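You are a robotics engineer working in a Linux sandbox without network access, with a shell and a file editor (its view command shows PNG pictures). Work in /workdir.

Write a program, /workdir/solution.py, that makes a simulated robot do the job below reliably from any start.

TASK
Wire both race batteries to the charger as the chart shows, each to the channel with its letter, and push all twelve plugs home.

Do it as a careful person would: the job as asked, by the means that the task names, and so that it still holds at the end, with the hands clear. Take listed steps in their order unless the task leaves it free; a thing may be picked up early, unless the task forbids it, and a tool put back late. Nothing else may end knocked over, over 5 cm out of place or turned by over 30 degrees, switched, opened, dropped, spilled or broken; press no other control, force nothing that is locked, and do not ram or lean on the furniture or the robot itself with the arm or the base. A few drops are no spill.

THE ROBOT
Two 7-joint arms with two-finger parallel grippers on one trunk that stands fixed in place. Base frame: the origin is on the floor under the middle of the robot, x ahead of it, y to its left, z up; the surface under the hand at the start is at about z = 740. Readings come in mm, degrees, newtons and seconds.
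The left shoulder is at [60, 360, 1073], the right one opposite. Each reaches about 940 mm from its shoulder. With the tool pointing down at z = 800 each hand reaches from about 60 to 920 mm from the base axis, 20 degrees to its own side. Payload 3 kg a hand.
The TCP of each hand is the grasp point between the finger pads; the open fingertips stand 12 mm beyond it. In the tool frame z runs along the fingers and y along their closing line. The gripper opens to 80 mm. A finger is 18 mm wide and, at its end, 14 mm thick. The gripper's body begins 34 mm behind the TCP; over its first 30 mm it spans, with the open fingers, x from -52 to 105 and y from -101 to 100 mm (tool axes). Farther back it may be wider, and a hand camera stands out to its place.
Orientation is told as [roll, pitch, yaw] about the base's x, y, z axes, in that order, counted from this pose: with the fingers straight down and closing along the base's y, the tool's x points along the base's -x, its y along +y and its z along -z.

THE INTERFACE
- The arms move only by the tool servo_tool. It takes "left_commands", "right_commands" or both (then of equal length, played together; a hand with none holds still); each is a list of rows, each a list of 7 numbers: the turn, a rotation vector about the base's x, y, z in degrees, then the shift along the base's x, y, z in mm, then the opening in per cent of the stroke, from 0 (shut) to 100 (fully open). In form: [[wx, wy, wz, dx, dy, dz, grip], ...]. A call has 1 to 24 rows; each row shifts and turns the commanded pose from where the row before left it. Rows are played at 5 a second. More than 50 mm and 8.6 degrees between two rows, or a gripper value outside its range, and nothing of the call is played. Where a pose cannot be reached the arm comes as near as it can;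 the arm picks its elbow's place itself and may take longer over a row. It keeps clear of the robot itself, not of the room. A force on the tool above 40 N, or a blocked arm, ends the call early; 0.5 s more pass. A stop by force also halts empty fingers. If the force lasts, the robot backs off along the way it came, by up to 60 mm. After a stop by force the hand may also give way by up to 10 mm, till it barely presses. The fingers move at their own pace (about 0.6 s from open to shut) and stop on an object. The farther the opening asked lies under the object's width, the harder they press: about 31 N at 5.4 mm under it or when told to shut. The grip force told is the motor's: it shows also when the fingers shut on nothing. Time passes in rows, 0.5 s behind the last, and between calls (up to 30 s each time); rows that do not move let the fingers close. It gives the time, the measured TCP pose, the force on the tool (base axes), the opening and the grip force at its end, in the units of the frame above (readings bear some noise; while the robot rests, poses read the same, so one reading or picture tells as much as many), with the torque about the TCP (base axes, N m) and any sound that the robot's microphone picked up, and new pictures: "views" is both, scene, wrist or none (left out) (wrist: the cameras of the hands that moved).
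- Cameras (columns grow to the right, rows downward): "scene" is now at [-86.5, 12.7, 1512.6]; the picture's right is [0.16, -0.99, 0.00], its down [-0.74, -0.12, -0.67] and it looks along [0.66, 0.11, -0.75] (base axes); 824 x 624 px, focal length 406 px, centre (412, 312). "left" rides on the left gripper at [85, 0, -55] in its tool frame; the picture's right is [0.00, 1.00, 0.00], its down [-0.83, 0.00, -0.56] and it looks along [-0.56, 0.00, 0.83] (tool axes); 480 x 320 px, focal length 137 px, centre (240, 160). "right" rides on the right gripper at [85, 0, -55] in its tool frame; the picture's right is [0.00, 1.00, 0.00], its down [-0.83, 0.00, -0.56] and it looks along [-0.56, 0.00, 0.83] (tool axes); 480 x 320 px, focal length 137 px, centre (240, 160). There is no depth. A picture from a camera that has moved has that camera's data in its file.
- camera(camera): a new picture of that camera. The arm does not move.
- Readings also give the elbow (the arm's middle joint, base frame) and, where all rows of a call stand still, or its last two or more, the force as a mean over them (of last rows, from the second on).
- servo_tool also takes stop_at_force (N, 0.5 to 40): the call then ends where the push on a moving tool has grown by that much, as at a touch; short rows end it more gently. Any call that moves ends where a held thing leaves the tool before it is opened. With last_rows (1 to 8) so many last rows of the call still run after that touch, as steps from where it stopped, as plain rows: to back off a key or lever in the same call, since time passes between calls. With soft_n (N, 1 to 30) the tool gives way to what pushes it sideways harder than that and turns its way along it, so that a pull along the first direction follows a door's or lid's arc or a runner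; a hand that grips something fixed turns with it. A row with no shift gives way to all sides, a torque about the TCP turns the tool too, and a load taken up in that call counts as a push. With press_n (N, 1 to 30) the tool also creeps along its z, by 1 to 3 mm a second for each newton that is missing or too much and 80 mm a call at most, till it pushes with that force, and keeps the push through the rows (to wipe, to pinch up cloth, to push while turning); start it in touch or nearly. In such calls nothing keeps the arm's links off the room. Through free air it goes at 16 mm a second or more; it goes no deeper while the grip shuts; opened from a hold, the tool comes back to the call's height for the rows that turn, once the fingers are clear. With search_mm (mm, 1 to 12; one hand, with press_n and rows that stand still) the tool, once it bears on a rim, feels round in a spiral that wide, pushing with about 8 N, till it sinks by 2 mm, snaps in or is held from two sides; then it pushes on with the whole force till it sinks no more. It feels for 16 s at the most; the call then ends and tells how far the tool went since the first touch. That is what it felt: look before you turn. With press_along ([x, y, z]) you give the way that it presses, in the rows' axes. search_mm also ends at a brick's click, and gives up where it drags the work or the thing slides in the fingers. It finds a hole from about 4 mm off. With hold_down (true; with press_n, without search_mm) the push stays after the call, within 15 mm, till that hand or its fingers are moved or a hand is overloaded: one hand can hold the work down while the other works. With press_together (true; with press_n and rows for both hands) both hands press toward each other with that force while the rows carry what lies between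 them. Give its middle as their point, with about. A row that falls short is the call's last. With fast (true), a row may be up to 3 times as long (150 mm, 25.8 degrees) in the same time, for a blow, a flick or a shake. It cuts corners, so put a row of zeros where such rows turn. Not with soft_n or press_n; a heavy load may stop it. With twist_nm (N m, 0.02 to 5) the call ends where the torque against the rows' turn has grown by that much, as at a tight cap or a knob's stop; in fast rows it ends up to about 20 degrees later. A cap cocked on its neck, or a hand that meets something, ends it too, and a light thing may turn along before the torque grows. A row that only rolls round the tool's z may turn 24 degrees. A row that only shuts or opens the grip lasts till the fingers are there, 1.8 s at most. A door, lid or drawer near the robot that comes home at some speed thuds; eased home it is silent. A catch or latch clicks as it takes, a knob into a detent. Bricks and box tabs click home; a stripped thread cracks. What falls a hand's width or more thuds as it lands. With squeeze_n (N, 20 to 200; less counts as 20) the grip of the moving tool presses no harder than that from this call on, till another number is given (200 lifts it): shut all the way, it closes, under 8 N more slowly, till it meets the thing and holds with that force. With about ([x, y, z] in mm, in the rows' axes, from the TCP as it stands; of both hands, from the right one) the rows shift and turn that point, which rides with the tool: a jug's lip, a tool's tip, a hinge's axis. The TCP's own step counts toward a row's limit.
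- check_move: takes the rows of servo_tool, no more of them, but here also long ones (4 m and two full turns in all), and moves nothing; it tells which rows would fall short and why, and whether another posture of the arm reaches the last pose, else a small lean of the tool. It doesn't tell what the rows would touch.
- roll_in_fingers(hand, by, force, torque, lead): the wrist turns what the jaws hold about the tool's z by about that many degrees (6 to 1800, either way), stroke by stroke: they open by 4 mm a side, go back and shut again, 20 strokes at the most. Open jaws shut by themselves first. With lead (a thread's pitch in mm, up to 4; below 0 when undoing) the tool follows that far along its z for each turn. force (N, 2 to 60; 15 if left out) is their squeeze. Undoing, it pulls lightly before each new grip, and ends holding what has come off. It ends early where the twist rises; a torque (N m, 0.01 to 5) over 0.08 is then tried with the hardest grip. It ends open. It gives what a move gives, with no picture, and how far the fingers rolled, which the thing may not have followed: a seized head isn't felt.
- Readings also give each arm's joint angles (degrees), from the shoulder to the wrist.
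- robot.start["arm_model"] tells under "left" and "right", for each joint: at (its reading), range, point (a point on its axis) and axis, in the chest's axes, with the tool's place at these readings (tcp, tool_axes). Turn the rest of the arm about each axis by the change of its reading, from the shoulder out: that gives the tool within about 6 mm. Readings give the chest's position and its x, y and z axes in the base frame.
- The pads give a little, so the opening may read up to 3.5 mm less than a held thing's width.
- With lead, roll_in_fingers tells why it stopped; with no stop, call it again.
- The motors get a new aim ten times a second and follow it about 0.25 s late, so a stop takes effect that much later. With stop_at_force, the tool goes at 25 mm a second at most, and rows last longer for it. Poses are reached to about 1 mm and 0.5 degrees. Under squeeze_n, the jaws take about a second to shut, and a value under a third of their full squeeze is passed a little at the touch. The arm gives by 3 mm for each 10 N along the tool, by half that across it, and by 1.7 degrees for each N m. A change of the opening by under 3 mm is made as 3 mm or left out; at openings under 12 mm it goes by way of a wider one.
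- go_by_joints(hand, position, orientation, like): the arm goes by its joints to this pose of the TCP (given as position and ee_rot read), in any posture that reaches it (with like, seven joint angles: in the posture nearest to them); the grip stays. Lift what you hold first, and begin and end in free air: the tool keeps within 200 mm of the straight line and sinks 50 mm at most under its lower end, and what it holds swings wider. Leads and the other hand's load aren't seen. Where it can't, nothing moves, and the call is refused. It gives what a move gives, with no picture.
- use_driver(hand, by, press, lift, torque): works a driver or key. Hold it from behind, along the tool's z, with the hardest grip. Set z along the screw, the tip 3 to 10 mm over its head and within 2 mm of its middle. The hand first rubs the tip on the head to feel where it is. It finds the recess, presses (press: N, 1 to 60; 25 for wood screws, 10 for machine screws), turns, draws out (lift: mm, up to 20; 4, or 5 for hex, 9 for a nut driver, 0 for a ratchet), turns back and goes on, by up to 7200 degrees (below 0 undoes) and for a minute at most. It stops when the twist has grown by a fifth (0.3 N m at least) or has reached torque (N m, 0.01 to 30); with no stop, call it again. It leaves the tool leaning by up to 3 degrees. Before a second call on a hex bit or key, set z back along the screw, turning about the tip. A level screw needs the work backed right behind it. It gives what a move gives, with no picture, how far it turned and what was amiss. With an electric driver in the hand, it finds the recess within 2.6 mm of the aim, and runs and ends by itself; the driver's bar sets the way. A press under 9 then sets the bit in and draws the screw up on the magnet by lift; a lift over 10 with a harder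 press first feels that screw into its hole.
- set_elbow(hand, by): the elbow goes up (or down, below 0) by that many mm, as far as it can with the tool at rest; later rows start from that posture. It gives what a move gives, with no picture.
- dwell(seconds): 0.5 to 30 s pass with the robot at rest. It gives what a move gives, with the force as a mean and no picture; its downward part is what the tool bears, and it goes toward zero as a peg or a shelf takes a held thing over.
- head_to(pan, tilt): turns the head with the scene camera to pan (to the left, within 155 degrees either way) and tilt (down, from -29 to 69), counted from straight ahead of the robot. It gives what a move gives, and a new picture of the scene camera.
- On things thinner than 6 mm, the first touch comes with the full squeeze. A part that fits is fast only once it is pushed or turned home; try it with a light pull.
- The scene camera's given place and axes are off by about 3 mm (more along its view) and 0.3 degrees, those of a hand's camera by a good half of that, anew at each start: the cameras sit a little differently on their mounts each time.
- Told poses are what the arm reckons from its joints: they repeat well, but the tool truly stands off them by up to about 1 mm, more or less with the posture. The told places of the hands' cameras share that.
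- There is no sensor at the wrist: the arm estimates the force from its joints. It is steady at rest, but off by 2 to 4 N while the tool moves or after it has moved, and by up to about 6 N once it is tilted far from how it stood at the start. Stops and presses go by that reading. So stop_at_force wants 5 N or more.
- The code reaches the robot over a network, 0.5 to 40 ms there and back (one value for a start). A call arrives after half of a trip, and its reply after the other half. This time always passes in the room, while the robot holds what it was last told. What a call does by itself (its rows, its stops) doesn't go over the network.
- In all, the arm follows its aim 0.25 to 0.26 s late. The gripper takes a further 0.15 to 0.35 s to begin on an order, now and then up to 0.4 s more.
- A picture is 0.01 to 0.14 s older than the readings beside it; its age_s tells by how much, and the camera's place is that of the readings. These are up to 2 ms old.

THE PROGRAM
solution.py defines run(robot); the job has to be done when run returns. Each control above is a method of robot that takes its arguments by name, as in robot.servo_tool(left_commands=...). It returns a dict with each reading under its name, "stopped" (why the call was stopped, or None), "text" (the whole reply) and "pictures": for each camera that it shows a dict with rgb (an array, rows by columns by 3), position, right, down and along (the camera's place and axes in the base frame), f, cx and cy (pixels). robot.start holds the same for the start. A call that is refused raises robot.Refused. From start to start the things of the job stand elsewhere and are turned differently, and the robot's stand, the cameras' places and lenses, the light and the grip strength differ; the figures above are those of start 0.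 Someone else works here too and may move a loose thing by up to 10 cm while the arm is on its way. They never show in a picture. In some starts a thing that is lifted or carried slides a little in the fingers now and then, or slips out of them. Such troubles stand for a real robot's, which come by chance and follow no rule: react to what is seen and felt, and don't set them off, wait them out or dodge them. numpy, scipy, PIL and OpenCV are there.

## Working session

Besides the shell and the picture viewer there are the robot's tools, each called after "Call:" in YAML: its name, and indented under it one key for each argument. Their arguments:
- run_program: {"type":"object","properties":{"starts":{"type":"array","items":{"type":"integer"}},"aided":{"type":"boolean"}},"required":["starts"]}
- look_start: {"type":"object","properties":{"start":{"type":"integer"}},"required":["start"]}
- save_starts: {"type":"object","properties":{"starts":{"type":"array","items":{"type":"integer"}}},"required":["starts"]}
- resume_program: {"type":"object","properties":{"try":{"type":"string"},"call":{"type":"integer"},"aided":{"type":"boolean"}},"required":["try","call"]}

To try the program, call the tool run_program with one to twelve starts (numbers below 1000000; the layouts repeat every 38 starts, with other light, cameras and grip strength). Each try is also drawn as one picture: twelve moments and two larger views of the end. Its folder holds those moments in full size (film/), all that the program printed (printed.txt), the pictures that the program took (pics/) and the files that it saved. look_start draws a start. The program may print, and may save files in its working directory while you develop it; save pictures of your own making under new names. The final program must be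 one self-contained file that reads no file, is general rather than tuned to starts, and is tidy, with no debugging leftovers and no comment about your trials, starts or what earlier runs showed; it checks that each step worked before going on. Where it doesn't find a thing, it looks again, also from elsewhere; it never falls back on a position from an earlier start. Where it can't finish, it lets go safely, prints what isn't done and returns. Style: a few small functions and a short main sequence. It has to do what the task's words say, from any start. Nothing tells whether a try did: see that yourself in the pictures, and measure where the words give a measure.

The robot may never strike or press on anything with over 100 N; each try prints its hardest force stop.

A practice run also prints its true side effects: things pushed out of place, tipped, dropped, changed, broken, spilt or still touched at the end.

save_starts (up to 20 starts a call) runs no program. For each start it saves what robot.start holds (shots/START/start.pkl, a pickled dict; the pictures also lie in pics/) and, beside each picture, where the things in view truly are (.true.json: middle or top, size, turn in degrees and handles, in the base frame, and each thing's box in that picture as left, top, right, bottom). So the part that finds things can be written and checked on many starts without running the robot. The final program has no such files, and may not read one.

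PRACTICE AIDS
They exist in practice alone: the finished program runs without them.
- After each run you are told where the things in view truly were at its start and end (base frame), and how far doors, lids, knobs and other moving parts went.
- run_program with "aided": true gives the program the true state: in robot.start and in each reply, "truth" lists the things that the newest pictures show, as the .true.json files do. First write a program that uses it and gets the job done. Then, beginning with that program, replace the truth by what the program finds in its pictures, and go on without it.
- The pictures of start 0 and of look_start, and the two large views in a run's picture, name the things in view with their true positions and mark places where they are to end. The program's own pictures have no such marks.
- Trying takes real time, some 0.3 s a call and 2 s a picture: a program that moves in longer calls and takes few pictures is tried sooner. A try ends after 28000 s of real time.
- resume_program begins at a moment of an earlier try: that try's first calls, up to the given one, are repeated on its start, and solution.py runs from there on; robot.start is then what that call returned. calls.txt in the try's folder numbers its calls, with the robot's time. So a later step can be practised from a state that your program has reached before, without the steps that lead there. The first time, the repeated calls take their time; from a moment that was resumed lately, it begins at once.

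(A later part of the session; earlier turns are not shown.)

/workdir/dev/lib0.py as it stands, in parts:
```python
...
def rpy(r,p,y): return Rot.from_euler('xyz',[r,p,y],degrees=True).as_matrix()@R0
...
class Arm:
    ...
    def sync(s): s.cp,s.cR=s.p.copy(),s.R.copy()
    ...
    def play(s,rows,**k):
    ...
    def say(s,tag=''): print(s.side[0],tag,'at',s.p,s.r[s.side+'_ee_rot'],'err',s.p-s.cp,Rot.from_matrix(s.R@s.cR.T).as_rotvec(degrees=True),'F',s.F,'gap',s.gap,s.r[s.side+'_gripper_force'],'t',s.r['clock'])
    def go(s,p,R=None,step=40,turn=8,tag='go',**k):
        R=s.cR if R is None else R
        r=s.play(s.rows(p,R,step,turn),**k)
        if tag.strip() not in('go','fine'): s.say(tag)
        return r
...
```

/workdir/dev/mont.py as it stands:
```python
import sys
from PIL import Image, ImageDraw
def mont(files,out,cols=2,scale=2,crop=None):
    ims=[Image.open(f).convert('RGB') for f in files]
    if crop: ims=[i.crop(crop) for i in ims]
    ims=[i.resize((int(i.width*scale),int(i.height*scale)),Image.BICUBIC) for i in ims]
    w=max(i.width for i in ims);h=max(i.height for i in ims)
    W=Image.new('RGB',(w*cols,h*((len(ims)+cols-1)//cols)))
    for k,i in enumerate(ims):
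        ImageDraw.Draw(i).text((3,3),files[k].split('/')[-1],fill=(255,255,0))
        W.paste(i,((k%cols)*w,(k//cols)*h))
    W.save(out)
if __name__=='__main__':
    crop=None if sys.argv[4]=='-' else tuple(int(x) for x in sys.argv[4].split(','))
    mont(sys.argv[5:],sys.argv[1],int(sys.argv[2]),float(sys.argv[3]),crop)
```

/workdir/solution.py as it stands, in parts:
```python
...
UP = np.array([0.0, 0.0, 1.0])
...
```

Call:
run_program:
  starts: [1,2,4,5]
  aided: true

```text
start 1: the program crashed; ended at 69 s after 44 calls; force stops 1, the hardest at 40 N; side effects: none; picture: runs/011_start1/film.png
truly, at the start (base frame, mm): red lead middle [588.0, 271.0, 752.0]; red plug middle [569.0, 177.0, 754.0], turned -179.0 degrees; red plug middle [611.0, 178.0, 754.0], turned -179.0 degrees; white lead middle [686.0, 272.0, 752.0]; white plug middle [667.0, 181.0, 754.0], turned -179.0 degrees; white plug middle [709.0, 182.0, 754.0], turned -179.0 degrees; black lead middle [784.0, 274.0, 752.0]; black plug middle [765.0, 180.0, 754.0], turned -179.0 degrees; black plug middle [807.0, 180.0, 754.0], turned -179.0 degrees; black lead middle [597.0, -345.0, 752.0]; black plug middle [574.0, -252.0, 754.0], turned 1.0 degrees; black plug middle [616.0, -251.0, 754.0], turned 1.0 degrees; red lead middle [695.0, -344.0, 752.0]; red plug middle [672.0, -251.0, 754.0], turned 1.0 degrees; red plug middle [714.0, -250.0, 754.0], turned 1.0 degrees; white lead middle [792.0, -343.0, 752.0]
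truly, at the end (base frame, mm): red lead middle [569.0, 266.0, 752.0]; red plug middle [569.0, 174.0, 754.0], turned -168.0 degrees; red plug middle [594.0, 172.0, 754.0], turned -170.0 degrees; white lead middle [606.0, 87.0, 764.0]; white plug middle [592.0, -45.0, 780.0], turned -4.0 degrees; white plug middle [707.0, 176.0, 755.0], turned -63.0 degrees; black lead middle [771.0, 266.0, 752.0]; black plug middle [760.0, 168.0, 754.0], turned -175.0 degrees; black plug middle [807.0, 179.0, 754.0], turned -174.0 degrees; black lead middle [591.0, -345.0, 752.0]; black plug middle [571.0, -251.0, 754.0], turned -1.0 degrees; black plug middle [618.0, -252.0, 754.0], turned -5.0 degrees; red lead middle [675.0, -339.0, 752.0]; red plug middle [671.0, -248.0, 754.0], turned -14.0 degrees; red plug middle [707.0, -246.0, 754.0], turned -9.0 degrees; white lead middle [786.0, -341.0, 752.0]
 1.9 clock: 45.8 | left_position: [680.1, -1.3, 832.4] | left_ee_rot: [1.0, 0.4, -0.8] | left_wrist_force: [0.4, -1.3, -0.4] | left_torque: [0.15, -0.03, -0.03] | left_finger_
white plug of A: the left hand was stopped on its way
right 55.3 heard None stopped stopped in row 6 (right hand): the force on the tool changed by as much as was asked; the commanded pose now l [ 759.  -134.6  821.9] [-0.1  0.2  0.1]
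   short [ 756.6 -134.4  812.7   90.7  -45. ] [ 759.  -134.6  821.9] 0.3 clock: 55.3 | left_position: [680.1, -0.5, 831.7] | left_ee_rot: [0.0, 0.5, -0.3] | left_wrist_force: [1.8, -1.5, -0.8] | left_torque: [0.16, 0.15, -0.03] | left_finger_g
hold 56.4 [ 758.8 -134.6  821.8] [-4.8  0.1 20.1]
  see#3 61.4 r 0.61 (-88 210 6) h-80 p-0 e(1 1 0) | r 0.56 (-113 212 5) h-78 p0 e(0 1 0) | b 0.68 (125 215 5) h-83 p0 e(0 2 1) | b 0.66 (78 204 5) h-84 p0 e(0 1 1) | b 0.46 (-169 180 6) h-99 p0 e(-246 -26 1) | b 0.65 (-180 192 6) h126 p0 e(-257 -14 1) | w 0.96 (25 212 5) h28 p0 e(0 1 0) | w 0.83 (-183 227 6) h49 p0 e(-208 13 0)
plan ('charger', 'A', 'white') None None
white plug of A: the plug lies where it cannot be gripped
   short [ 520. -430.  960.   30.    0.] [ 519.4 -430.2  949.3] 0.3 clock: 68.8 | left_position: [683.0, 134.7, 853.7] | left_ee_rot: [0.3, 20.0, -88.6] | left_wrist_force: [1.4, 0.2, -0.6] | left_torque: [0.03, 0.16, 0.02] | left_finger_
Traceback (most recent call last):
  File "solution.py", line 952, in run
    _run(Spy(robot))
    ~~~~^^^^^^^^^^^^
  File "solution.py", line 902, in run
    connect(hand, helper, bench, key)
    ~~~~~~~^^^^^^^^^^^^^^^^^^^^^^^^^^
  File "solution.py", line 885, in connect
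    park(helper)
    ~~~~^^^^^^^^
  File "solution.py", line 711, in park
    hand.travel(np.array([520.0, 430.0 * hand.sign, TABLE_HEIGHT + 220, -30.0 * hand.sign, 0]), TABLE_HEIGHT + 160)
    ~~~~~~~~~~~^^^^^^^^^^^^^^^^^^^^^^^^^^^^^^^^^^^^^^^^^^^^^^^^^^^^^^^^^^^^^^^^^^^^^^^^^^^^^^^^^^^^^^^^^^^^^^^^^^^^
  File "solution.py", line 584, in travel
    self.move(*self.route(self.aim, pose, height), pace=pace)
    ~~~~~~~~~^^^^^^^^^^^^^^^^^^^^^^^^^^^^^^^^^^^^^^^^^^^^^^^^
  File "solution.py", line 556, in move
    raise Trouble(f"the {self.side} hand was stopped on its way")
<run_path>.Trouble: the right hand was stopped on its way

start 2: the program crashed; ended at 87 s after 56 calls; force stops 1, the hardest at 40 N; side effects: none; picture: runs/011_start2/film.png
truly, at the start (base frame, mm): red lead middle [589.0, 257.0, 752.0]; red plug middle [568.0, 163.0, 754.0], turned 180.0 degrees; red plug middle [610.0, 163.0, 754.0], turned 180.0 degrees; white lead middle [687.0, 257.0, 752.0]; white plug middle [666.0, 166.0, 754.0], turned 180.0 degrees; white plug middle [708.0, 166.0, 754.0], turned 180.0 degrees; black lead middle [785.0, 256.0, 752.0]; black plug middle [764.0, 163.0, 754.0], turned 180.0 degrees; black plug middle [806.0, 163.0, 754.0], turned 180.0 degrees; black lead middle [588.0, -360.0, 752.0]; black plug middle [567.0, -266.0, 754.0], turned 0.0 degrees; black plug middle [609.0, -266.0, 754.0], turned 0.0 degrees; red lead middle [686.0, -360.0, 752.0]; red plug middle [665.0, -266.0, 754.0], turned 0.0 degrees; red plug middle [707.0, -266.0, 754.0], turned 0.0 degrees; white lead middle [784.0, -360.0, 752.0]
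truly, at the end (base frame, mm): red lead middle [584.0, 258.0, 752.0]; red plug middle [569.0, 166.0, 755.0], turned -174.0 degrees; red plug middle [611.0, 163.0, 755.0], turned -173.0 degrees; white lead middle [689.0, 257.0, 752.0]; white plug middle [659.0, 165.0, 755.0], turned 174.0 degrees; white plug middle [710.0, 168.0, 755.0], turned 175.0 degrees; black lead middle [802.0, 226.0, 752.0]; black plug middle [727.0, 161.0, 756.0], turned 143.0 degrees; black plug middle [773.0, 135.0, 756.0], turned 144.0 degrees; black lead middle [596.0, -362.0, 754.0]; black plug middle [573.0, -269.0, 757.0], turned 3.0 degrees; black plug middle [605.0, -267.0, 757.0], turned 6.0 degrees; red lead middle [629.0, -233.0, 763.0]; red plug middle [674.0, -261.0, 759.0], turned -24.0 degrees; red plug middle [703.0, -244.0, 757.0], turned 38.0 degrees; white lead middle [775.0, -352.0, 761.0]
of B: the right hand was stopped on its way
left 65.7 heard None stopped stopped in row 5 (left hand): the force on the tool changed by as much as was asked; the commanded pose now li [752.6  49.6 823.1] [-2.2  0.9  0.8]
   short [750.4  48.3 812.  -90.  -45. ] [752.6  49.6 823.1] 0.4 clock: 65.7 | left_position: [752.6, 49.6, 823.1] | left_ee_rot: [0.3, -44.7, -90.0] | left_wrist_force: [-2.2, 0.9, 0.8] | left_torque: [-0.17, -0.27, 0.07] | left_finge
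hold 66.8 [753.7  49.9 823.1] [-8.1  2.3 19.6]
  see#3 70.7 r 1.02 (-8 -210 6) h69 p0 e(-1 -1 -3) | r 0.66 (22 -192 5) h-52 p-0 e(-1 1 -3) | b 0.67 (-172 -151 6) h110 p-0 e(-66 67 -2) | b 0.74 (-191 -164 6) h-164 p-0 e(-84 54 -2) | w 0.68 (129 -216 5) h63 p0 e(98 -435 -1) | w 0.93 (85 -216 6) h109 p-0 e(55 -436 -0) | w 0.48 (-186 -111 6) h-175 p-1 e(-165 -328 -0)
plan ('charger', 'B', 'red') (Grasp(lean=0, flip=False), array([696.9, -79.7, 788.7,   0. ,   0. ])) None
take 77.5 Grasp(lean=0, flip=False) [ 671.9 -262.2  757.7] 69 1 [1.  0.9]
  see#4 77.5 r 0.86 (-7 -211 9) h69 p1 e(-1 -1 -0)
   gripped 82.0 13.0 [0.2 0.  0. ]
red plug of B: the fingers hold no plug (gap 13.0 mm)
   short [520. 430. 960. -30.   0.] [518.9 429.9 948.1] 0.4 clock: 86.7 | left_position: [518.9, 429.9, 948.1] | left_ee_rot: [-0.2, 0.1, -29.7] | left_wrist_force: [-0.6, 1.0, -0.4] | left_torque: [-0.32, -0.18, -0.04] | left_fin
Traceback (most recent call last):
  File "solution.py", line 952, in run
    _run(Spy(robot))
    ~~~~^^^^^^^^^^^^
  File "solution.py", line 902, in run
    connect(hand, helper, bench, key)
    ~~~~~~~^^^^^^^^^^^^^^^^^^^^^^^^^^
  File "solution.py", line 885, in connect
    park(helper)
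    ~~~~^^^^^^^^
  File "solution.py", line 711, in park
    hand.travel(np.array([520.0, 430.0 * hand.sign, TABLE_HEIGHT + 220, -30.0 * hand.sign, 0]), TABLE_HEIGHT + 160)
    ~~~~~~~~~~~^^^^^^^^^^^^^^^^^^^^^^^^^^^^^^^^^^^^^^^^^^^^^^^^^^^^^^^^^^^^^^^^^^^^^^^^^^^^^^^^^^^^^^^^^^^^^^^^^^^^
  File "solution.py", line 584, in travel
    self.move(*self.route(self.aim, pose, height), pace=pace)
    ~~~~~~~~~^^^^^^^^^^^^^^^^^^^^^^^^^^^^^^^^^^^^^^^^^^^^^^^^
  File "solution.py", line 556, in move
    raise Trouble(f"the {self.side} hand was stopped on its way")
<run_path>.Trouble: the left hand was stopped on its way

start 4: the program crashed; ended at 75 s after 49 calls; force stops 0; side effects: none; picture: runs/011_start4/film.png
truly, at the start (base frame, mm): red lead middle [649.0, 338.0, 752.0]; red plug middle [630.0, 244.0, 754.0], turned -179.0 degrees; red plug middle [672.0, 245.0, 754.0], turned -179.0 degrees; white lead middle [747.0, 340.0, 752.0]; white plug middle [728.0, 249.0, 754.0], turned -179.0 degrees; white plug middle [770.0, 250.0, 754.0], turned -179.0 degrees; black lead middle [845.0, 342.0, 752.0]; black plug middle [826.0, 248.0, 754.0], turned -179.0 degrees; black plug middle [868.0, 249.0, 754.0], turned -179.0 degrees; black lead middle [661.0, -278.0, 752.0]; black plug middle [638.0, -185.0, 754.0], turned 1.0 degrees; black plug middle [680.0, -184.0, 754.0], turned 1.0 degrees; red lead middle [759.0, -276.0, 752.0]; red plug middle [736.0, -183.0, 754.0], turned 1.0 degrees; red plug middle [778.0, -182.0, 754.0], turned 1.0 degrees; white lead middle [857.0, -274.0, 752.0]
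truly, at the end (base frame, mm): red lead middle [649.0, 338.0, 752.0]; red plug middle [630.0, 244.0, 754.0], turned -179.0 degrees; red plug middle [672.0, 245.0, 754.0], turned -179.0 degrees; white lead middle [678.0, 148.0, 767.0]; white plug middle [766.0, 60.0, 780.0], turned -90.0 degrees; white plug middle [752.0, 229.0, 754.0], turned -78.0 degrees; black lead middle [845.0, 342.0, 752.0]; black plug middle [826.0, 248.0, 754.0], turned -179.0 degrees; black plug middle [868.0, 249.0, 754.0], turned -179.0 degrees; black lead middle [661.0, -278.0, 752.0]; black plug middle [638.0, -185.0, 754.0], turned 1.0 degrees; black plug middle [680.0, -184.0, 754.0], turned 1.0 degrees; red lead middle [759.0, -276.0, 752.0]; red plug middle [736.0, -183.0, 754.0], turned 1.0 degrees; red plug middle [778.0, -182.0, 754.0], turned 1.0 degrees; white lead middle [857.0, -274.0, 752.0]
) h-111 p-0 e(-181 -6 1)
plan ('charger', 'A', 'white') (Grasp(lean=0, flip=False), array([764.2,  59.6, 789.2,   1. ,   0. ])) None
take 38.7 Grasp(lean=0, flip=False) [728.4 248.1 754.9] -89 4 [1.  0.9]
  see#2 38.7 w 0.86 (-15 217 5) h-89 p4 e(0 -1 1)
   gripped 42.9 11.0 [ 0.2 -0.1 -0. ]
left 52.5 heard None stopped stopped in row 3 (left hand): the force on the tool changed by as much as was asked; the commanded pose now li [758.5  59.5 787.9] [-2.3 -0.7 -0.4]
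   short [761.4  59.  789.7   1.    0. ] [758.5  59.5 787.9] 0.6 clock: 52.5 | left_position: [758.5, 59.5, 787.9] | left_ee_rot: [0.4, 0.5, 1.0] | left_wrist_force: [-2.3, -0.7, -0.4] | left_torque: [0.09, 0.1, -0.09] | left_finger_ga
   entered 52.5 depth 2.3 [-5.7 -0.1 -1.3] [-0.1 -0.3 -1.1]
left 64.8 heard None stopped stopped in row 3 (left hand): it sank and bears again, or is held from two sides; the commanded pose is now th [762.1  60.6 787.8] [-4.1  1.9  0.9]
   searched 64.8 depth 5.9 [-2.1  1.  -1.4] [-1.9  2.3  0.2]
left 67.7 heard snap stopped None [766.2  60.2 788. ] [-9.7  2.5  2.9]
   pushed 67.7 True [ 2.   0.6 -1.2] [-7.5  2.9  2.2] 11.0
   short [ 520. -430.  960.   30.    0.] [ 519.6 -430.4  944.9] 0.3 clock: 75.0 | left_position: [766.9, 59.8, 853.8] | left_ee_rot: [-0.1, 0.6, 0.3] | left_wrist_force: [-1.0, 1.3, -0.2] | left_torque: [-0.17, 0.0, -0.07] | left_finger_g
Traceback (most recent call last):
  File "solution.py", line 952, in run
    _run(Spy(robot))
    ~~~~^^^^^^^^^^^^
  File "solution.py", line 902, in run
    connect(hand, helper, bench, key)
    ~~~~~~~^^^^^^^^^^^^^^^^^^^^^^^^^^
  File "solution.py", line 885, in connect
    park(helper)
    ~~~~^^^^^^^^
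  File "solution.py", line 711, in park
    hand.travel(np.array([520.0, 430.0 * hand.sign, TABLE_HEIGHT + 220, -30.0 * hand.sign, 0]), TABLE_HEIGHT + 160)
    ~~~~~~~~~~~^^^^^^^^^^^^^^^^^^^^^^^^^^^^^^^^^^^^^^^^^^^^^^^^^^^^^^^^^^^^^^^^^^^^^^^^^^^^^^^^^^^^^^^^^^^^^^^^^^^^
  File "solution.py", line 584, in travel
    self.move(*self.route(self.aim, pose, height), pace=pace)
    ~~~~~~~~~^^^^^^^^^^^^^^^^^^^^^^^^^^^^^^^^^^^^^^^^^^^^^^^^
  File "solution.py", line 556, in move
    raise Trouble(f"the {self.side} hand was stopped on its way")
<run_path>.Trouble: the right hand was stopped on its way

start 5: the program crashed; ended at 65 s after 49 calls; force stops 0; side effects: none; picture: runs/011_start5/film.png
truly, at the start (base frame, mm): red lead middle [650.0, 284.0, 752.0]; red plug middle [629.0, 191.0, 754.0], turned -180.0 degrees; red plug middle [671.0, 191.0, 754.0], turned 180.0 degrees; white lead middle [748.0, 284.0, 752.0]; white plug middle [727.0, 194.0, 754.0], turned -180.0 degrees; white plug middle [769.0, 194.0, 754.0], turned 180.0 degrees; black lead middle [846.0, 284.0, 752.0]; black plug middle [825.0, 190.0, 754.0], turned -180.0 degrees; black plug middle [867.0, 190.0, 754.0], turned 180.0 degrees; black lead middle [651.0, -332.0, 752.0]; black plug middle [629.0, -238.0, 754.0], turned 0.0 degrees; black plug middle [671.0, -239.0, 754.0], turned 0.0 degrees; red lead middle [748.0, -332.0, 752.0]; red plug middle [727.0, -239.0, 754.0], turned 0.0 degrees; red plug middle [769.0, -239.0, 754.0], turned 0.0 degrees; white lead middle [846.0, -332.0, 752.0]
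truly, at the end (base frame, mm): red lead middle [650.0, 284.0, 752.0]; red plug middle [630.0, 191.0, 754.0], turned -180.0 degrees; red plug middle [672.0, 191.0, 754.0], turned -180.0 degrees; white lead middle [748.0, 284.0, 752.0]; white plug middle [728.0, 194.0, 754.0], turned -180.0 degrees; white plug middle [770.0, 194.0, 754.0], turned -180.0 degrees; black lead middle [846.0, 284.0, 752.0]; black plug middle [826.0, 191.0, 754.0], turned -180.0 degrees; black plug middle [868.0, 191.0, 754.0], turned -180.0 degrees; black lead middle [651.0, -332.0, 752.0]; black plug middle [629.0, -238.0, 754.0], turned 0.0 degrees; black plug middle [672.0, -238.0, 754.0], turned 0.0 degrees; red lead middle [677.0, -142.0, 769.0]; red plug middle [764.0, -52.0, 781.0], turned -89.0 degrees; red plug middle [756.0, -222.0, 754.0], turned -101.0 degrees; white lead middle [846.0, -332.0, 752.0]
e(-0 -0 1) | b 0.43 (-70 -216 6) h90 p0 e(1 -1 1) | b 0.50 (-200 -174 6) h-164 p-0 e(-86 40 1) | b 0.73 (-190 -159 6) h118 p-0 e(-76 56 1) | w 0.86 (125 -218 6) h90 p0 e(98 -435 1) | w 0.94 (83 -218 5) h90 p0 e(56 -436 1) | w 0.58 (-203 -121 6) h-177 p-3 e(-188 -338 1)
plan ('charger', 'B', 'red') (Grasp(lean=0, flip=False), array([759.6, -51.4, 789.4,   0.1,   0. ])) None
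take 39.3 Grasp(lean=0, flip=False) [ 727.3 -239.7  754.8] 90 3 [0.9 0.8]
  see#2 39.3 r 0.79 (-15 -216 5) h90 p3 e(0 -1 1)
   gripped 43.4 11.1 [-0.4  0.  -0.4]
right 53.5 heard None stopped stopped in row 5 (right hand): the force on the tool changed by as much as was asked; the commanded pose now l [754.2 -52.1 788.2] [-2.3 -0.4 -1.3]
   short [757.  -51.5 790.1   0.1   0. ] [754.2 -52.1 788.2] 0.2 clock: 53.5 | left_position: [814.9, 77.9, 822.2] | left_ee_rot: [0.7, -45.3, -90.3] | left_wrist_force: [-2.0, -1.8, 20.6] | left_still pressing with: 22 | left_torque: 
   entered 53.5 depth 8.6 [-5.4 -0.7 -1.2] [-2.3 -0.7 -1.1]
right 57.1 heard snap stopped None [759.4 -51.7 788.3] [-9.1 -3.5 -0.6]
   pushed 57.1 True [-0.2 -0.3 -1.1] [-9.1 -3.8 -0.4] 11.1
   short [520. 430. 960. -30.   0.] [518.9 429.4 946.4] 0.6 clock: 65.2 | left_position: [518.9, 429.4, 946.4] | left_ee_rot: [-0.4, 0.0, -29.6] | left_wrist_force: [0.2, -1.4, -0.1] | left_torque: [0.19, 0.0, 0.01] | left_finger_
Traceback (most recent call last):
  File "solution.py", line 952, in run
    _run(Spy(robot))
    ~~~~^^^^^^^^^^^^
  File "solution.py", line 902, in run
    connect(hand, helper, bench, key)
    ~~~~~~~^^^^^^^^^^^^^^^^^^^^^^^^^^
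  File "solution.py", line 885, in connect
    park(helper)
    ~~~~^^^^^^^^
  File "solution.py", line 711, in park
    hand.travel(np.array([520.0, 430.0 * hand.sign, TABLE_HEIGHT + 220, -30.0 * hand.sign, 0]), TABLE_HEIGHT + 160)
    ~~~~~~~~~~~^^^^^^^^^^^^^^^^^^^^^^^^^^^^^^^^^^^^^^^^^^^^^^^^^^^^^^^^^^^^^^^^^^^^^^^^^^^^^^^^^^^^^^^^^^^^^^^^^^^^
  File "solution.py", line 584, in travel
    self.move(*self.route(self.aim, pose, height), pace=pace)
    ~~~~~~~~~^^^^^^^^^^^^^^^^^^^^^^^^^^^^^^^^^^^^^^^^^^^^^^^^
  File "solution.py", line 556, in move
    raise Trouble(f"the {self.side} hand was stopped on its way")
<run_path>.Trouble: the left hand was stopped on its way
```

```bash
cd /workdir; cut -c1-330 runs/011_start1/printed.txt | head -14; echo; cut -c1-330 runs/011_start2/printed.txt | head -14; cat runs/011_start1/calls.txt | sed -n 20,36p
```

```text
options {'sides': 'A'}
survey 22.4 {'A': 14, 'B': 5, 'charger': 13} [ 0.8  0.9 -0.7 -0.1  0.1  0.1] {'A': ([597.8, 27.2, 774.7], np.float64(0.8)), 'B': ([600.1, -136.7, 774.7], np.float64(0.6)), 'charger': ([715.3, -34.9, 781.7], np.float64(0.7))}
right 28.4 heard None stopped stopped in row 5 (right hand): the force on the tool changed by as much as was asked; the commanded pose now l [ 756.4 -134.1  822. ] [-0.6  0.9  1.2]
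   short [ 756.6 -134.4  812.7   90.7  -45. ] [ 756.4 -134.1  822. ] 0.2 clock: 28.4 | left_position: [632.6, 57.7, 823.5] | left_ee_rot: [0.2, 0.2, -68.7] | left_wrist_force: [2.8, -1.1, 0.0] | left_torque: [0.09, 0.24, -0.01] | left_finger_g
hold 29.5 [ 757.  -134.1  821.8] [-8.2 -2.8 25.3]
  see#1 32.1 r 0.67 (-71 215 5) h-90 p0 e(0 1 1) | r 0.58 (-113 215 5) h-89 p0 e(1 1 1) | b 0.66 (83 215 5) h-89 p0 e(0 1 1) | b 0.65 (125 215 5) h-89 p0 e(0 1 1) | b 0.66 (-178 192 6) h76 p0 e(-260 -26 1) | b 0.68 (-171 171 6) h-48 p-0 e(-253 -47 1) | w 1.00 (27 218 5) h-89 p0 e(0 0 1) | w 1.04 (-15 218 6) h-89 p0 e(0 1 1) | w 
plan ('charger', 'A', 'white') (Grasp(lean=0, flip=False), array([701.4,  -7.1, 789.4,   0.7,   0. ])) None
take 37.2 Grasp(lean=0, flip=False) [666.9 182.3 755.1] -89 -1 [1.  0.9]
  see#2 37.2 w 0.90 (-15 218 5) h-89 p-1 e(-0 1 1)
   gripped 41.0 11.2 [-0.8  0.2 -0.6]
left 45.8 heard thud stopped stopped in row 16 (right hand): the force on the tool passed its limit at 40 N (the readings are from after th [680.1  -1.3 832.4] [ 0.4 -1.3 -0.4]
   short [681.4  -7.3 834.4   0.7   0. ] [680.1  -1.3 832.4] 1.9 clock: 45.8 | left_position: [680.1, -1.3, 832.4] | left_ee_rot: [1.0, 0.4, -0.8] | left_wrist_force: [0.4, -1.3, -0.4] | left_torque: [0.15, -0.03, -0.03] | left_finger_
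white plug of A: the left hand was stopped on its way
right 55.3 heard None stopped stopped in row 6 (right hand): the force on the tool changed by as much as was asked; the commanded pose now l [ 759.  -134.6  821.9] [-0.1  0.2  0.1]

options {'sides': 'B'}
survey 22.3 {'A': 8, 'B': 14, 'charger': 13} [-0.3 -0.6  2.3 -0.1  0.1 -0.1] {'A': ([593.5, 12.6, 774.0], np.float64(0.0)), 'B': ([593.4, -151.6, 774.0], np.float64(-0.1)), 'charger': ([710.4, -51.7, 781.0], np.float64(0.0))}
left 28.7 heard None stopped stopped in row 6 (left hand): the force on the tool changed by as much as was asked; the commanded pose now li [750.1  48.7 822.2] [-2.2  1.   1.1]
   short [750.4  48.3 812.  -90.  -45. ] [750.1  48.7 822.2] 0.2 clock: 28.7 | left_position: [750.1, 48.7, 822.2] | left_ee_rot: [-0.1, -45.1, -90.1] | left_wrist_force: [-2.2, 1.0, 1.1] | left_torque: [-0.21, -0.28, 0.03] | left_fing
hold 29.8 [750.4  48.5 822.1] [-10.    3.   21.7]
  see#1 32.4 r 0.82 (27 -216 5) h90 p-0 e(-1 -1 0) | r 0.86 (-15 -216 5) h90 p0 e(-1 -1 0) | b 0.78 (-203 -162 6) h-167 p-1 e(-90 53 1) | b 0.62 (-168 -153 6) h102 p0 e(-56 62 1) | w 0.95 (83 -218 5) h89 p0 e(55 -436 0) | w 0.85 (126 -218 6) h89 p0 e(97 -436 1)
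plan ('charger', 'B', 'red') (Grasp(lean=0, flip=False), array([696.9, -79.7, 788.7,   0. ,   0. ])) None
take 37.7 Grasp(lean=0, flip=False) [ 664.4 -267.1  753.4] 90 0 [0.9 0.7]
  see#2 37.7 r 0.66 (-15 -216 4) h90 p0 e(-1 -1 -1)
   gripped 42.8 11.2 [ 0.3 -0.2  0.2]
right 47.9 heard None stopped stopped in row 16 (left hand): the force on the tool passed its limit at 40 N (the readings are from after the [671.6 -83.9 829.7] [ 0.8  1.1 -0.6]
   short [670.9 -79.7 833.7   0.    0. ] [671.6 -83.9 829.7] 0.5 clock: 47.9 | left_position: [753.0, 49.4, 823.2] | left_ee_rot: [0.3, -45.2, -90.3] | left_wrist_force: [-4.5, 0.1, 0.2] | left_torque: [-0.15, -0.18, -0.03] | left_fing
right 53.3 heard None stopped stopped in row 3 (right hand): the force on the tool changed by as much as was asked; the commanded pose now l [ 664.3 -270.4  764.8] [0.3 3.2 3.7]
   short [ 664.4 -271.   762.1   90.2    0.5] [ 664.3 -270.4  764.8] 0.1 clock: 53.3 | left_position: [753.3, 49.7, 823.2] | left_ee_rot: [0.5, -45.3, -90.4] | left_wrist_force: [-2.0, 0.3, 0.1] | left_torque: [-0.12, -0.1, -0.15] | left_finge
20 28.4 s servo_tool
21 29.5 s servo_tool
22 31.4 s servo_tool
23 32.1 s servo_tool
24 32.1 s camera
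25 34.4 s check_move
26 36.5 s servo_tool
27 37.2 s servo_tool
28 37.2 s camera
29 38.3 s servo_tool
30 39.0 s servo_tool
31 40.1 s servo_tool
32 41.0 s servo_tool
33 41.9 s servo_tool
34 45.8 s servo_tool
35 47.0 s servo_tool
36 50.3 s servo_tool
```

View /workdir/runs/011_start1/film.png

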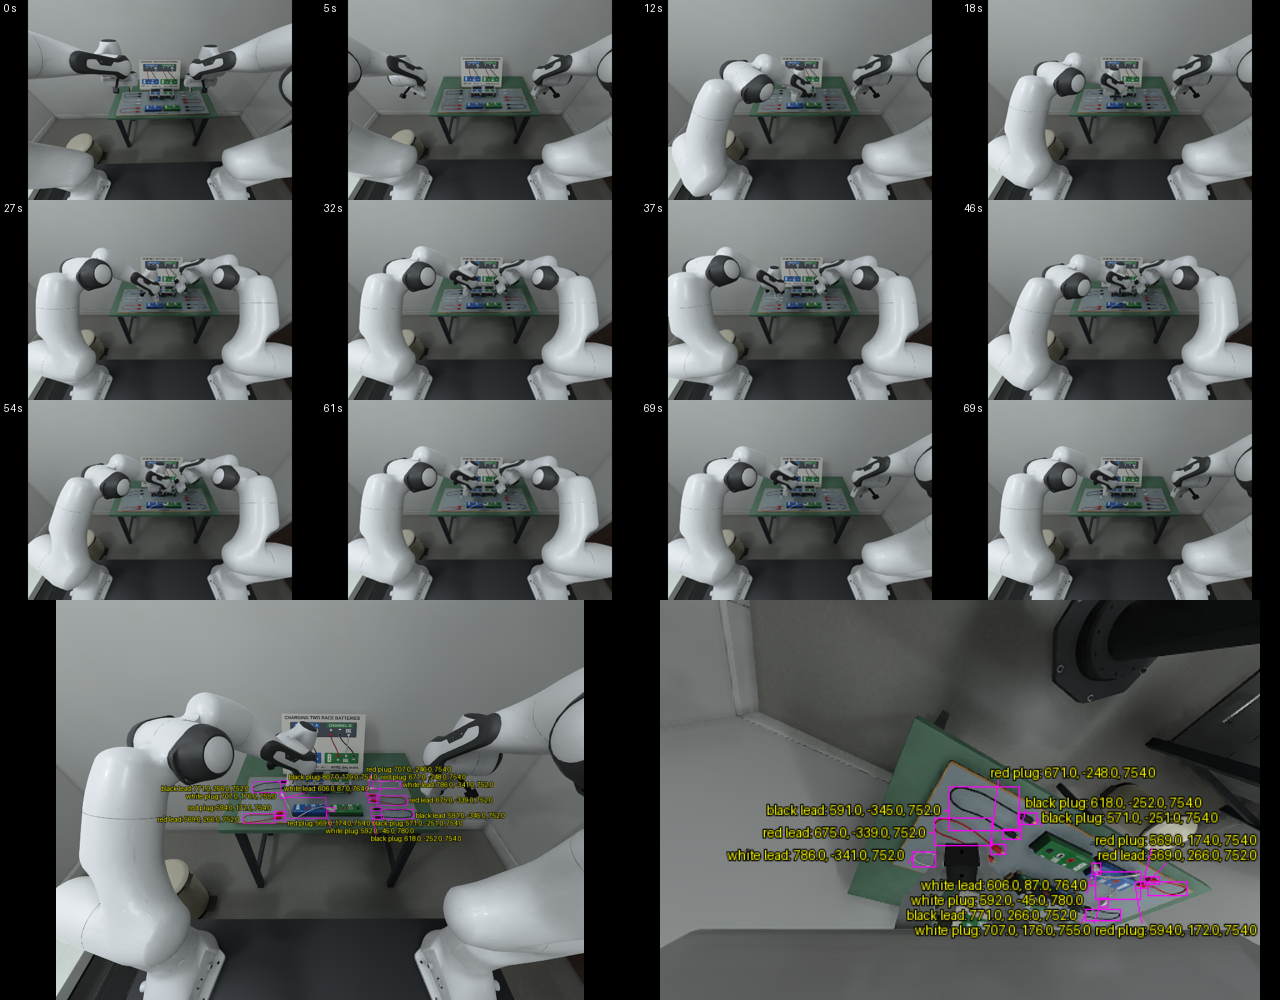

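```bash
cd /workdir; cat > dev/e8.py <<'E'
def run(robot):
    L=Arm(robot,'left'); L.grip=0
    def st(r): print(r['clock'],'L',r['left_position'],r['left_ee_rot'],r['left_wrist_force'],r['left_elbow'],'R',r['right_position'],r['right_ee_rot'],r['right_wrist_force'],r['right_elbow'],r['right_joint angles'],r.get('heard'),r['stopped'])
    st(robot.start)
    p=L.p.copy(); p[2]=824; L.go(p)
    rows=L.rows(np.array([681.4,-7.3,834.4]),rpy(0,0,.7),25,7)
    for a,b in ((0,7),(7,9),(9,10),(10,11),(11,12),(12,13),(13,14)):
        if rows[a:b]:
            r=L.play(rows[a:b]); st(r)
            if a>=10: robot.camera(camera='scene'); robot.camera(camera='right')
            if r['stopped']: break
E
(cat dev/lib0.py; cat dev/e8.py) > solution.py
```

```text
(no output)
```

Call:
resume_program:
  try: "011_start1"
  call: 33

```text
start 1: the program ran to its end; ended at 50 s after 13 calls; force stops 0; side effects: duo charger is still touched; duo balance lead a x is still touched; picture: runs/012_start1/film.png
truly, at the start (base frame, mm): red lead middle [588.0, 271.0, 752.0]; red plug middle [569.0, 177.0, 754.0], turned -179.0 degrees; red plug middle [611.0, 178.0, 754.0], turned -179.0 degrees; white lead middle [686.0, 272.0, 752.0]; white plug middle [667.0, 181.0, 754.0], turned -179.0 degrees; white plug middle [709.0, 182.0, 754.0], turned -179.0 degrees; black lead middle [784.0, 274.0, 752.0]; black plug middle [765.0, 180.0, 754.0], turned -179.0 degrees; black plug middle [807.0, 180.0, 754.0], turned -179.0 degrees; black lead middle [597.0, -345.0, 752.0]; black plug middle [574.0, -252.0, 754.0], turned 1.0 degrees; black plug middle [616.0, -251.0, 754.0], turned 1.0 degrees; red lead middle [695.0, -344.0, 752.0]; red plug middle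 [672.0, -251.0, 754.0], turned 1.0 degrees; red plug middle [714.0, -250.0, 754.0], turned 1.0 degrees; white lead middle [792.0, -343.0, 752.0]
truly, at the end (base frame, mm): red lead middle [587.0, 272.0, 752.0]; red plug middle [569.0, 177.0, 754.0], turned 180.0 degrees; red plug middle [592.0, 181.0, 754.0], turned 166.0 degrees; white lead middle [590.0, 36.0, 789.0]; white plug middle [683.0, -7.0, 827.0], turned -90.0 degrees; white plug middle [576.0, 138.0, 761.0], turned -112.0 degrees; black lead middle [784.0, 274.0, 752.0]; black plug middle [765.0, 180.0, 754.0], turned -179.0 degrees; black plug middle [807.0, 180.0, 754.0], turned -179.0 degrees; black lead middle [597.0, -345.0, 752.0]; black plug middle [574.0, -252.0, 754.0], turned 1.0 degrees; black plug middle [616.0, -251.0, 754.0], turned 1.0 degrees; red lead middle [695.0, -344.0, 752.0]; red plug middle [672.0, -251.0, 754.0], turned 1.0 degrees; red plug middle [714.0, -250.0, 754.0], turned 1.0 degrees; white lead middle [792.0, -343.0, 752.0]
41.9 L [666.8, 184.2, 792.2] [0.2, -1.1, -88.6] [2.3, 0.4, 0.4] [324.9, 346.0, 1263.9] R [757.7, -134.1, 821.8] [-0.8, -45.1, 91.4] [-6.8, -1.8, 23.6] [360.0, -350.9, 1202.1] [-3.1, 52.7, 17.5, 83.9, 43.8, 47.9, -115.1] None None
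44.5 L [674.5, 81.4, 829.5] [0.0, -0.9, -40.6] [1.4, 0.2, -2.0] [313.9, 280.1, 1262.0] R [757.8, -134.2, 821.8] [-0.9, -45.2, 91.5] [-9.3, -5.2, 32.6] [360.0, -350.9, 1202.1] [-3.1, 52.7, 17.6, 83.9, 43.8, 47.8, -115.2] None None
45.4 L [676.7, 51.5, 831.2] [-0.1, -0.5, -26.8] [0.5, 0.9, 0.6] [314.1, 260.0, 1252.0] R [757.8, -134.2, 821.9] [-0.9, -45.2, 91.5] [-4.2, -0.3, 23.2] [360.2, -352.1, 1201.9] [-3.1, 52.7, 17.6, 84.0, 43.8, 47.8, -115.2] None None
46.3 L [677.2, 36.7, 831.7] [-0.2, -0.6, -20.1] [1.0, 0.0, 0.8] [313.9, 251.0, 1247.2] R [757.8, -134.2, 821.8] [-0.9, -45.1, 91.4] [-5.9, -3.6, 25.8] [359.9, -351.0, 1202.0] [-3.1, 52.7, 17.6, 84.0, 43.8, 47.7, -115.1] None None
47.7 L [679.0, 22.3, 832.1] [0.2, -0.5, -13.1] [1.1, 0.0, -1.9] [314.2, 240.1, 1239.9] R [757.9, -134.2, 821.8] [-0.9, -45.1, 91.4] [-6.2, -3.9, 25.8] [359.9, -351.0, 1202.0] [-3.1, 52.7, 17.6, 83.9, 43.7, 47.7, -115.1] None None
48.6 L [680.1, 7.5, 833.0] [0.1, -0.4, -6.3] [1.1, -0.1, -0.1] [313.1, 231.1, 1233.9] R [757.9, -134.2, 821.9] [-0.9, -45.1, 91.4] [-2.5, -1.0, 20.2] [359.9, -351.0, 1202.0] [-3.2, 52.7, 17.6, 83.9, 43.7, 47.7, -115.1] None None
49.5 L [681.6, -7.3, 834.4] [0.0, 0.0, 0.5] [2.3, 1.1, -2.1] [313.2, 222.1, 1226.0] R [757.9, -134.2, 821.8] [-0.9, -45.1, 91.4] [2.5, 3.4, 12.5] [359.9, -351.0, 1202.0] [-3.1, 52.7, 17.6, 83.9, 43.7, 47.7, -115.1] None None
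```

```bash
cd /workdir; grep -h "holder\|hold " runs/009_start38/printed.txt | cut -c1-200; cat > dev/e8.py <<'E'
def run(robot):
    L=Arm(robot,'left'); R=Arm(robot,'right'); R.grip=0
    def series(tag,n=10):
        F=[]
        for i in range(n):
            r=L.play([[0,0,0,0,0,(-1)**i*3,100]]); F.append(r['right_wrist_force'])
        F=np.array(F); print(tag,r['right_position'],'mean',F.mean(0),'sd',F.std(0),F[:,2])
    L.go([560,300,950])
    for lean,y,mode in ((45,-134,'pos'),(35,-127,'pos'),(35,-127,'hd'),(45,-134,'hd14'),(20,-100,'hd'),(45,-134,'hd')):
        Q=rpy(0,-lean,90.7)
        R.go([756,y,870],Q); R.go([756,y,829],Q); F0=R.F.copy(); R.go([756,y,812],Q,step=3,stop_at_force=6); R.say('touch')
        if mode=='pos':
            for k in range(3):
                R.go(R.cp-UP*2); series('pos %d %d'%(lean,k),5)
        else:
            R.play([[0]*7]*3,press_n=14 if mode=='hd14' else 22,press_along=[0,0,-1],hold_down=True); series('%s %d'%(mode,lean))
        R.go(R.p+UP*45); R.sync()
E
(cat dev/lib0.py; cat dev/e8.py) > solution.py
```

```text
r hold at [765.5 -31.8 822.5] [-0.4, -35.2, 90.1] err [0. 0. 0.] [0. 0. 0.] F [-5.8 -2.1 21. ] gap 0.0 30.1 t 9.0
```

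Call:
resume_program:
  try: "011_start1"
  call: 3

```text
start 1: the program ran to its end; ended at 97 s after 105 calls; force stops 0; side effects: none; picture: runs/013_start1/film.png
truly, at the start (base frame, mm): red lead middle [588.0, 271.0, 752.0]; red plug middle [569.0, 177.0, 754.0], turned -179.0 degrees; red plug middle [611.0, 178.0, 754.0], turned -179.0 degrees; white lead middle [686.0, 272.0, 752.0]; white plug middle [667.0, 181.0, 754.0], turned -179.0 degrees; white plug middle [709.0, 182.0, 754.0], turned -179.0 degrees; black lead middle [784.0, 274.0, 752.0]; black plug middle [765.0, 180.0, 754.0], turned -179.0 degrees; black plug middle [807.0, 180.0, 754.0], turned -179.0 degrees; black lead middle [597.0, -345.0, 752.0]; black plug middle [574.0, -252.0, 754.0], turned 1.0 degrees; black plug middle [616.0, -251.0, 754.0], turned 1.0 degrees; red lead middle [695.0, -344.0, 752.0]; red plug middle [672.0, -251.0, 754.0], turned 1.0 degrees; red plug middle [714.0, -250.0, 754.0], turned 1.0 degrees; white lead middle [792.0, -343.0, 752.0]
truly, at the end (base frame, mm): red lead middle [588.0, 271.0, 752.0]; red plug middle [569.0, 177.0, 754.0], turned -179.0 degrees; red plug middle [611.0, 178.0, 754.0], turned -179.0 degrees; white lead middle [686.0, 273.0, 752.0]; white plug middle [667.0, 181.0, 754.0], turned -179.0 degrees; white plug middle [709.0, 182.0, 754.0], turned -179.0 degrees; black lead middle [784.0, 274.0, 752.0]; black plug middle [765.0, 180.0, 754.0], turned -179.0 degrees; black plug middle [807.0, 180.0, 754.0], turned -179.0 degrees; black lead middle [597.0, -345.0, 752.0]; black plug middle [574.0, -252.0, 754.0], turned 1.0 degrees; black plug middle [616.0, -251.0, 754.0], turned 1.0 degrees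; red lead middle [695.0, -344.0, 752.0]; red plug middle [672.0, -251.0, 754.0], turned 1.0 degrees; red plug middle [714.0, -250.0, 754.0], turned 1.0 degrees; white lead middle [792.0, -343.0, 752.0]
   STOP  the force on the tool changed by as much as was asked; the 
r touch at [ 756.6 -134.2  821.9] [-0.1, -44.9, 90.6] err [0. 0. 0.] [0. 0. 0.] F [1.1 1.2 0.7] gap 0.0 23.4 t 11.3
pos 45 0 [756.5, -134.5, 821.9] mean [-1.2  0.7  7.3] sd [0.7 0.6 1.4] [6.3 6.  6.4 9.6 8.1]
pos 45 1 [756.6, -134.6, 821.9] mean [-2.1 -0.  10.6] sd [2.  1.6 3.1] [11.8  5.3 11.7 14.5  9.7]
pos 45 2 [756.9, -134.7, 821.9] mean [-2.4  0.3 13.6] sd [2.4 1.6 3.5] [14.7 16.  16.7  6.9 13.5]
   STOP  the force on the tool changed by as much as was asked; the 
r touch at [ 756.3 -127.2  822.1] [0.1, -35.4, 90.7] err [0. 0. 0.] [0. 0. 0.] F [0.  1.1 3. ] gap 0.0 23.5 t 28.3
pos 35 0 [756.0, -126.6, 822.1] mean [-1.1  0.4  8. ] sd [1.2 0.8 2.6] [10.3 11.9  6.6  5.6  5.6]
pos 35 1 [756.5, -126.7, 822.1] mean [-4.1 -0.2 14.7] sd [2.9 2.1 5. ] [13.8 22.9 15.7  7.2 14.1]
pos 35 2 [756.5, -126.7, 822.0] mean [-4.3 -1.7 18.2] sd [0.8 0.4 1.3] [20.6 16.9 17.  18.5 18. ]
   STOP  the force on the tool changed by as much as was asked; the 
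r touch at [ 756.  -127.3  822.1] [0.1, -34.9, 90.7] err [0. 0. 0.] [0. 0. 0.] F [0.4 0.7 2.6] gap 0.0 23.5 t 46.9
hd 35 [757.0, -127.0, 821.9] mean [-6.7 -1.4 24.4] sd [1.6 1.2 2.4] [23.1 26.3 28.3 21.7 26.5 22.3 27.2 24.1 22.9 21.2]
   STOP  the force on the tool changed by as much as was asked; the 
r touch at [ 756.6 -133.8  821.9] [0.3, -44.9, 90.5] err [0. 0. 0.] [0. 0. 0.] F [-0.3  1.   0.5] gap 0.0 23.6 t 59.7
hd14 45 [757.2, -134.3, 822.0] mean [-3.6 -0.  13. ] sd [2.  1.8 3.3] [17.3  7.5 13.7  7.4 13.1 12.6 13.6 14.3 12.1 18. ]
   STOP  the force on the tool changed by as much as was asked; the 
r touch at [ 755.4 -100.2  821.6] [-0.3, -20.2, 90.7] err [0. 0. 0.] [0. 0. 0.] F [-0.1 -0.3  3.3] gap 0.0 22.8 t 73.2
hd 20 [757.2, -100.2, 821.5] mean [-8.1 -1.4 23.1] sd [1.7 1.1 2.8] [22.4 22.2 22.  22.  22.1 24.6 20.6 31.  21.3 23.3]
   STOP  the force on the tool changed by as much as was asked; the 
r touch at [ 756.1 -133.9  821.7] [0.3, -44.6, 90.5] err [0. 0. 0.] [0. 0. 0.] F [0.2 0.5 2.9] gap 0.0 23.5 t 87.4
hd 45 [757.0, -134.2, 821.7] mean [-7.4 -1.7 24.3] sd [2.6 2.4 4.7] [24.  30.7 25.1 21.6 13.3 24.  22.3 24.  29.  28.8]
```

```bash
cd /workdir; ls runs/011_start2 runs/011_start2/film runs/011_start2/pics | tr '\n' ' '; python3 dev/mont.py v/a.png 2 0.9 - runs/011_start2/see00{1,3}.jpg runs/011_start1/see00{1,3}.jpg
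```

```text
runs/011_start2: calls.txt film film.png pics printed.txt see001.jpg see001.pkl see002.jpg see002.pkl see003.jpg see003.pkl see004.jpg see004.pkl solution.py  runs/011_start2/film: 00_0s.png 01_6s.png 02_18s.png 03_27s.png 04_32s.png 05_43s.png 06_48s.png 07_61s.png 08_66s.png 09_71s.png 10_82s.png 11_87s.png  runs/011_start2/pics: 000_left.json 000_left.png 000_right.json 000_right.png 000_scene.json 000_scene.png 003_scene.json 003_scene.png 006_right.json 006_right.png 010_right.json 010_right.png 013_right.json 013_right.png 017_right.json 017_right.png 020_right.json 020_right.png 028_right.json 028_right.png 033_right.json 033_right.png 057_right.json 057_right.png 062_right.json 062_right.png 
```

View /workdir/v/a.png

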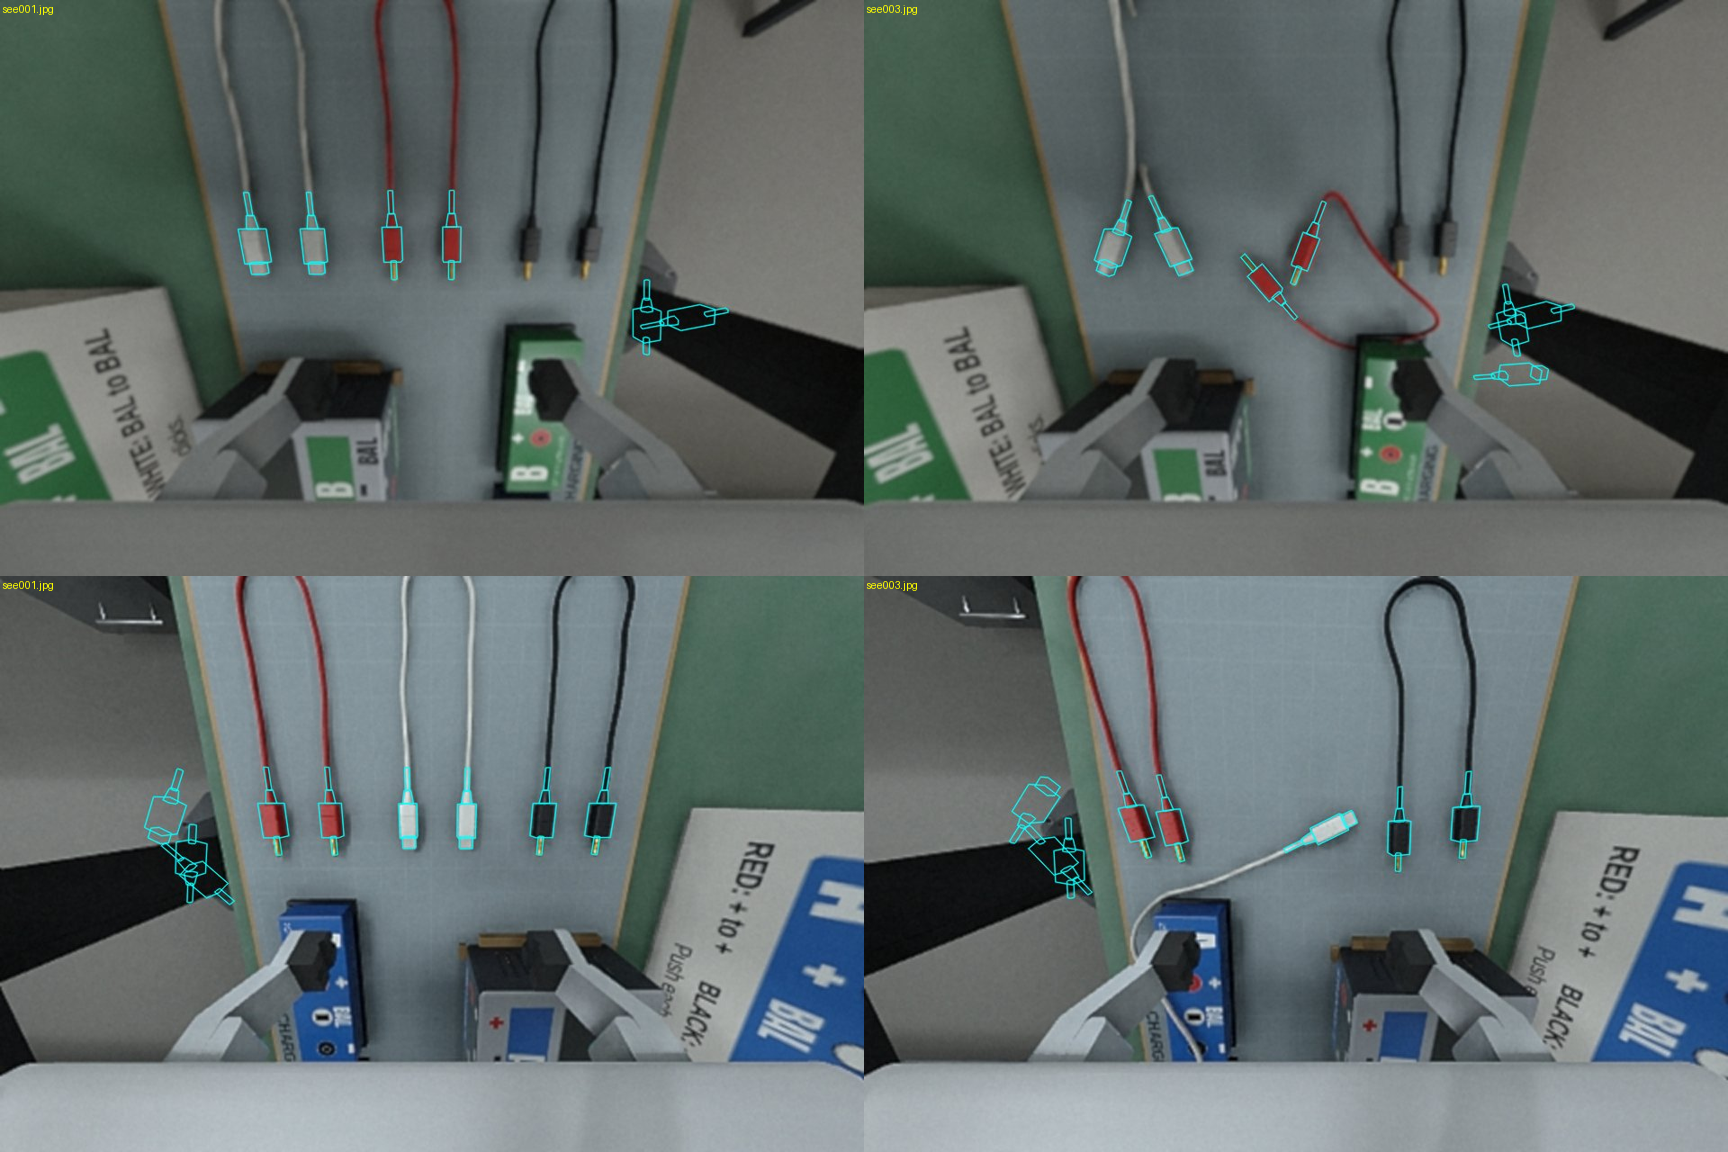

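```bash
cd /workdir; cat > dev/e8.py <<'E'
def run(robot):
    L=Arm(robot,'left'); L.grip=0; R=Arm(robot,'right'); R.grip=0
    def st(r): print(r['clock'],'L',r['left_position'],r['left_ee_rot'],r['left_wrist_force'],r['left_elbow'],'R',r['right_position'],r['right_ee_rot'],r['right_wrist_force'],r['right_elbow'],r['right_joint angles'],r.get('heard'),r['stopped'])
    st(robot.start)
    st(R.go(R.p+UP*18))
    p=L.p.copy(); p[2]=824
    rows=L.rows(p,L.cR,25,7); L.cp=p; rows+=L.rows(np.array([681.4,-7.3,834.4]),rpy(0,0,.7),25,7)
    r=L.play(rows); st(r)
    robot.camera(camera='scene'); robot.camera(camera='right'); robot.camera(camera='left')
E
(cat dev/lib0.py; cat dev/e8.py) > solution.py
```

```text
(no output)
```

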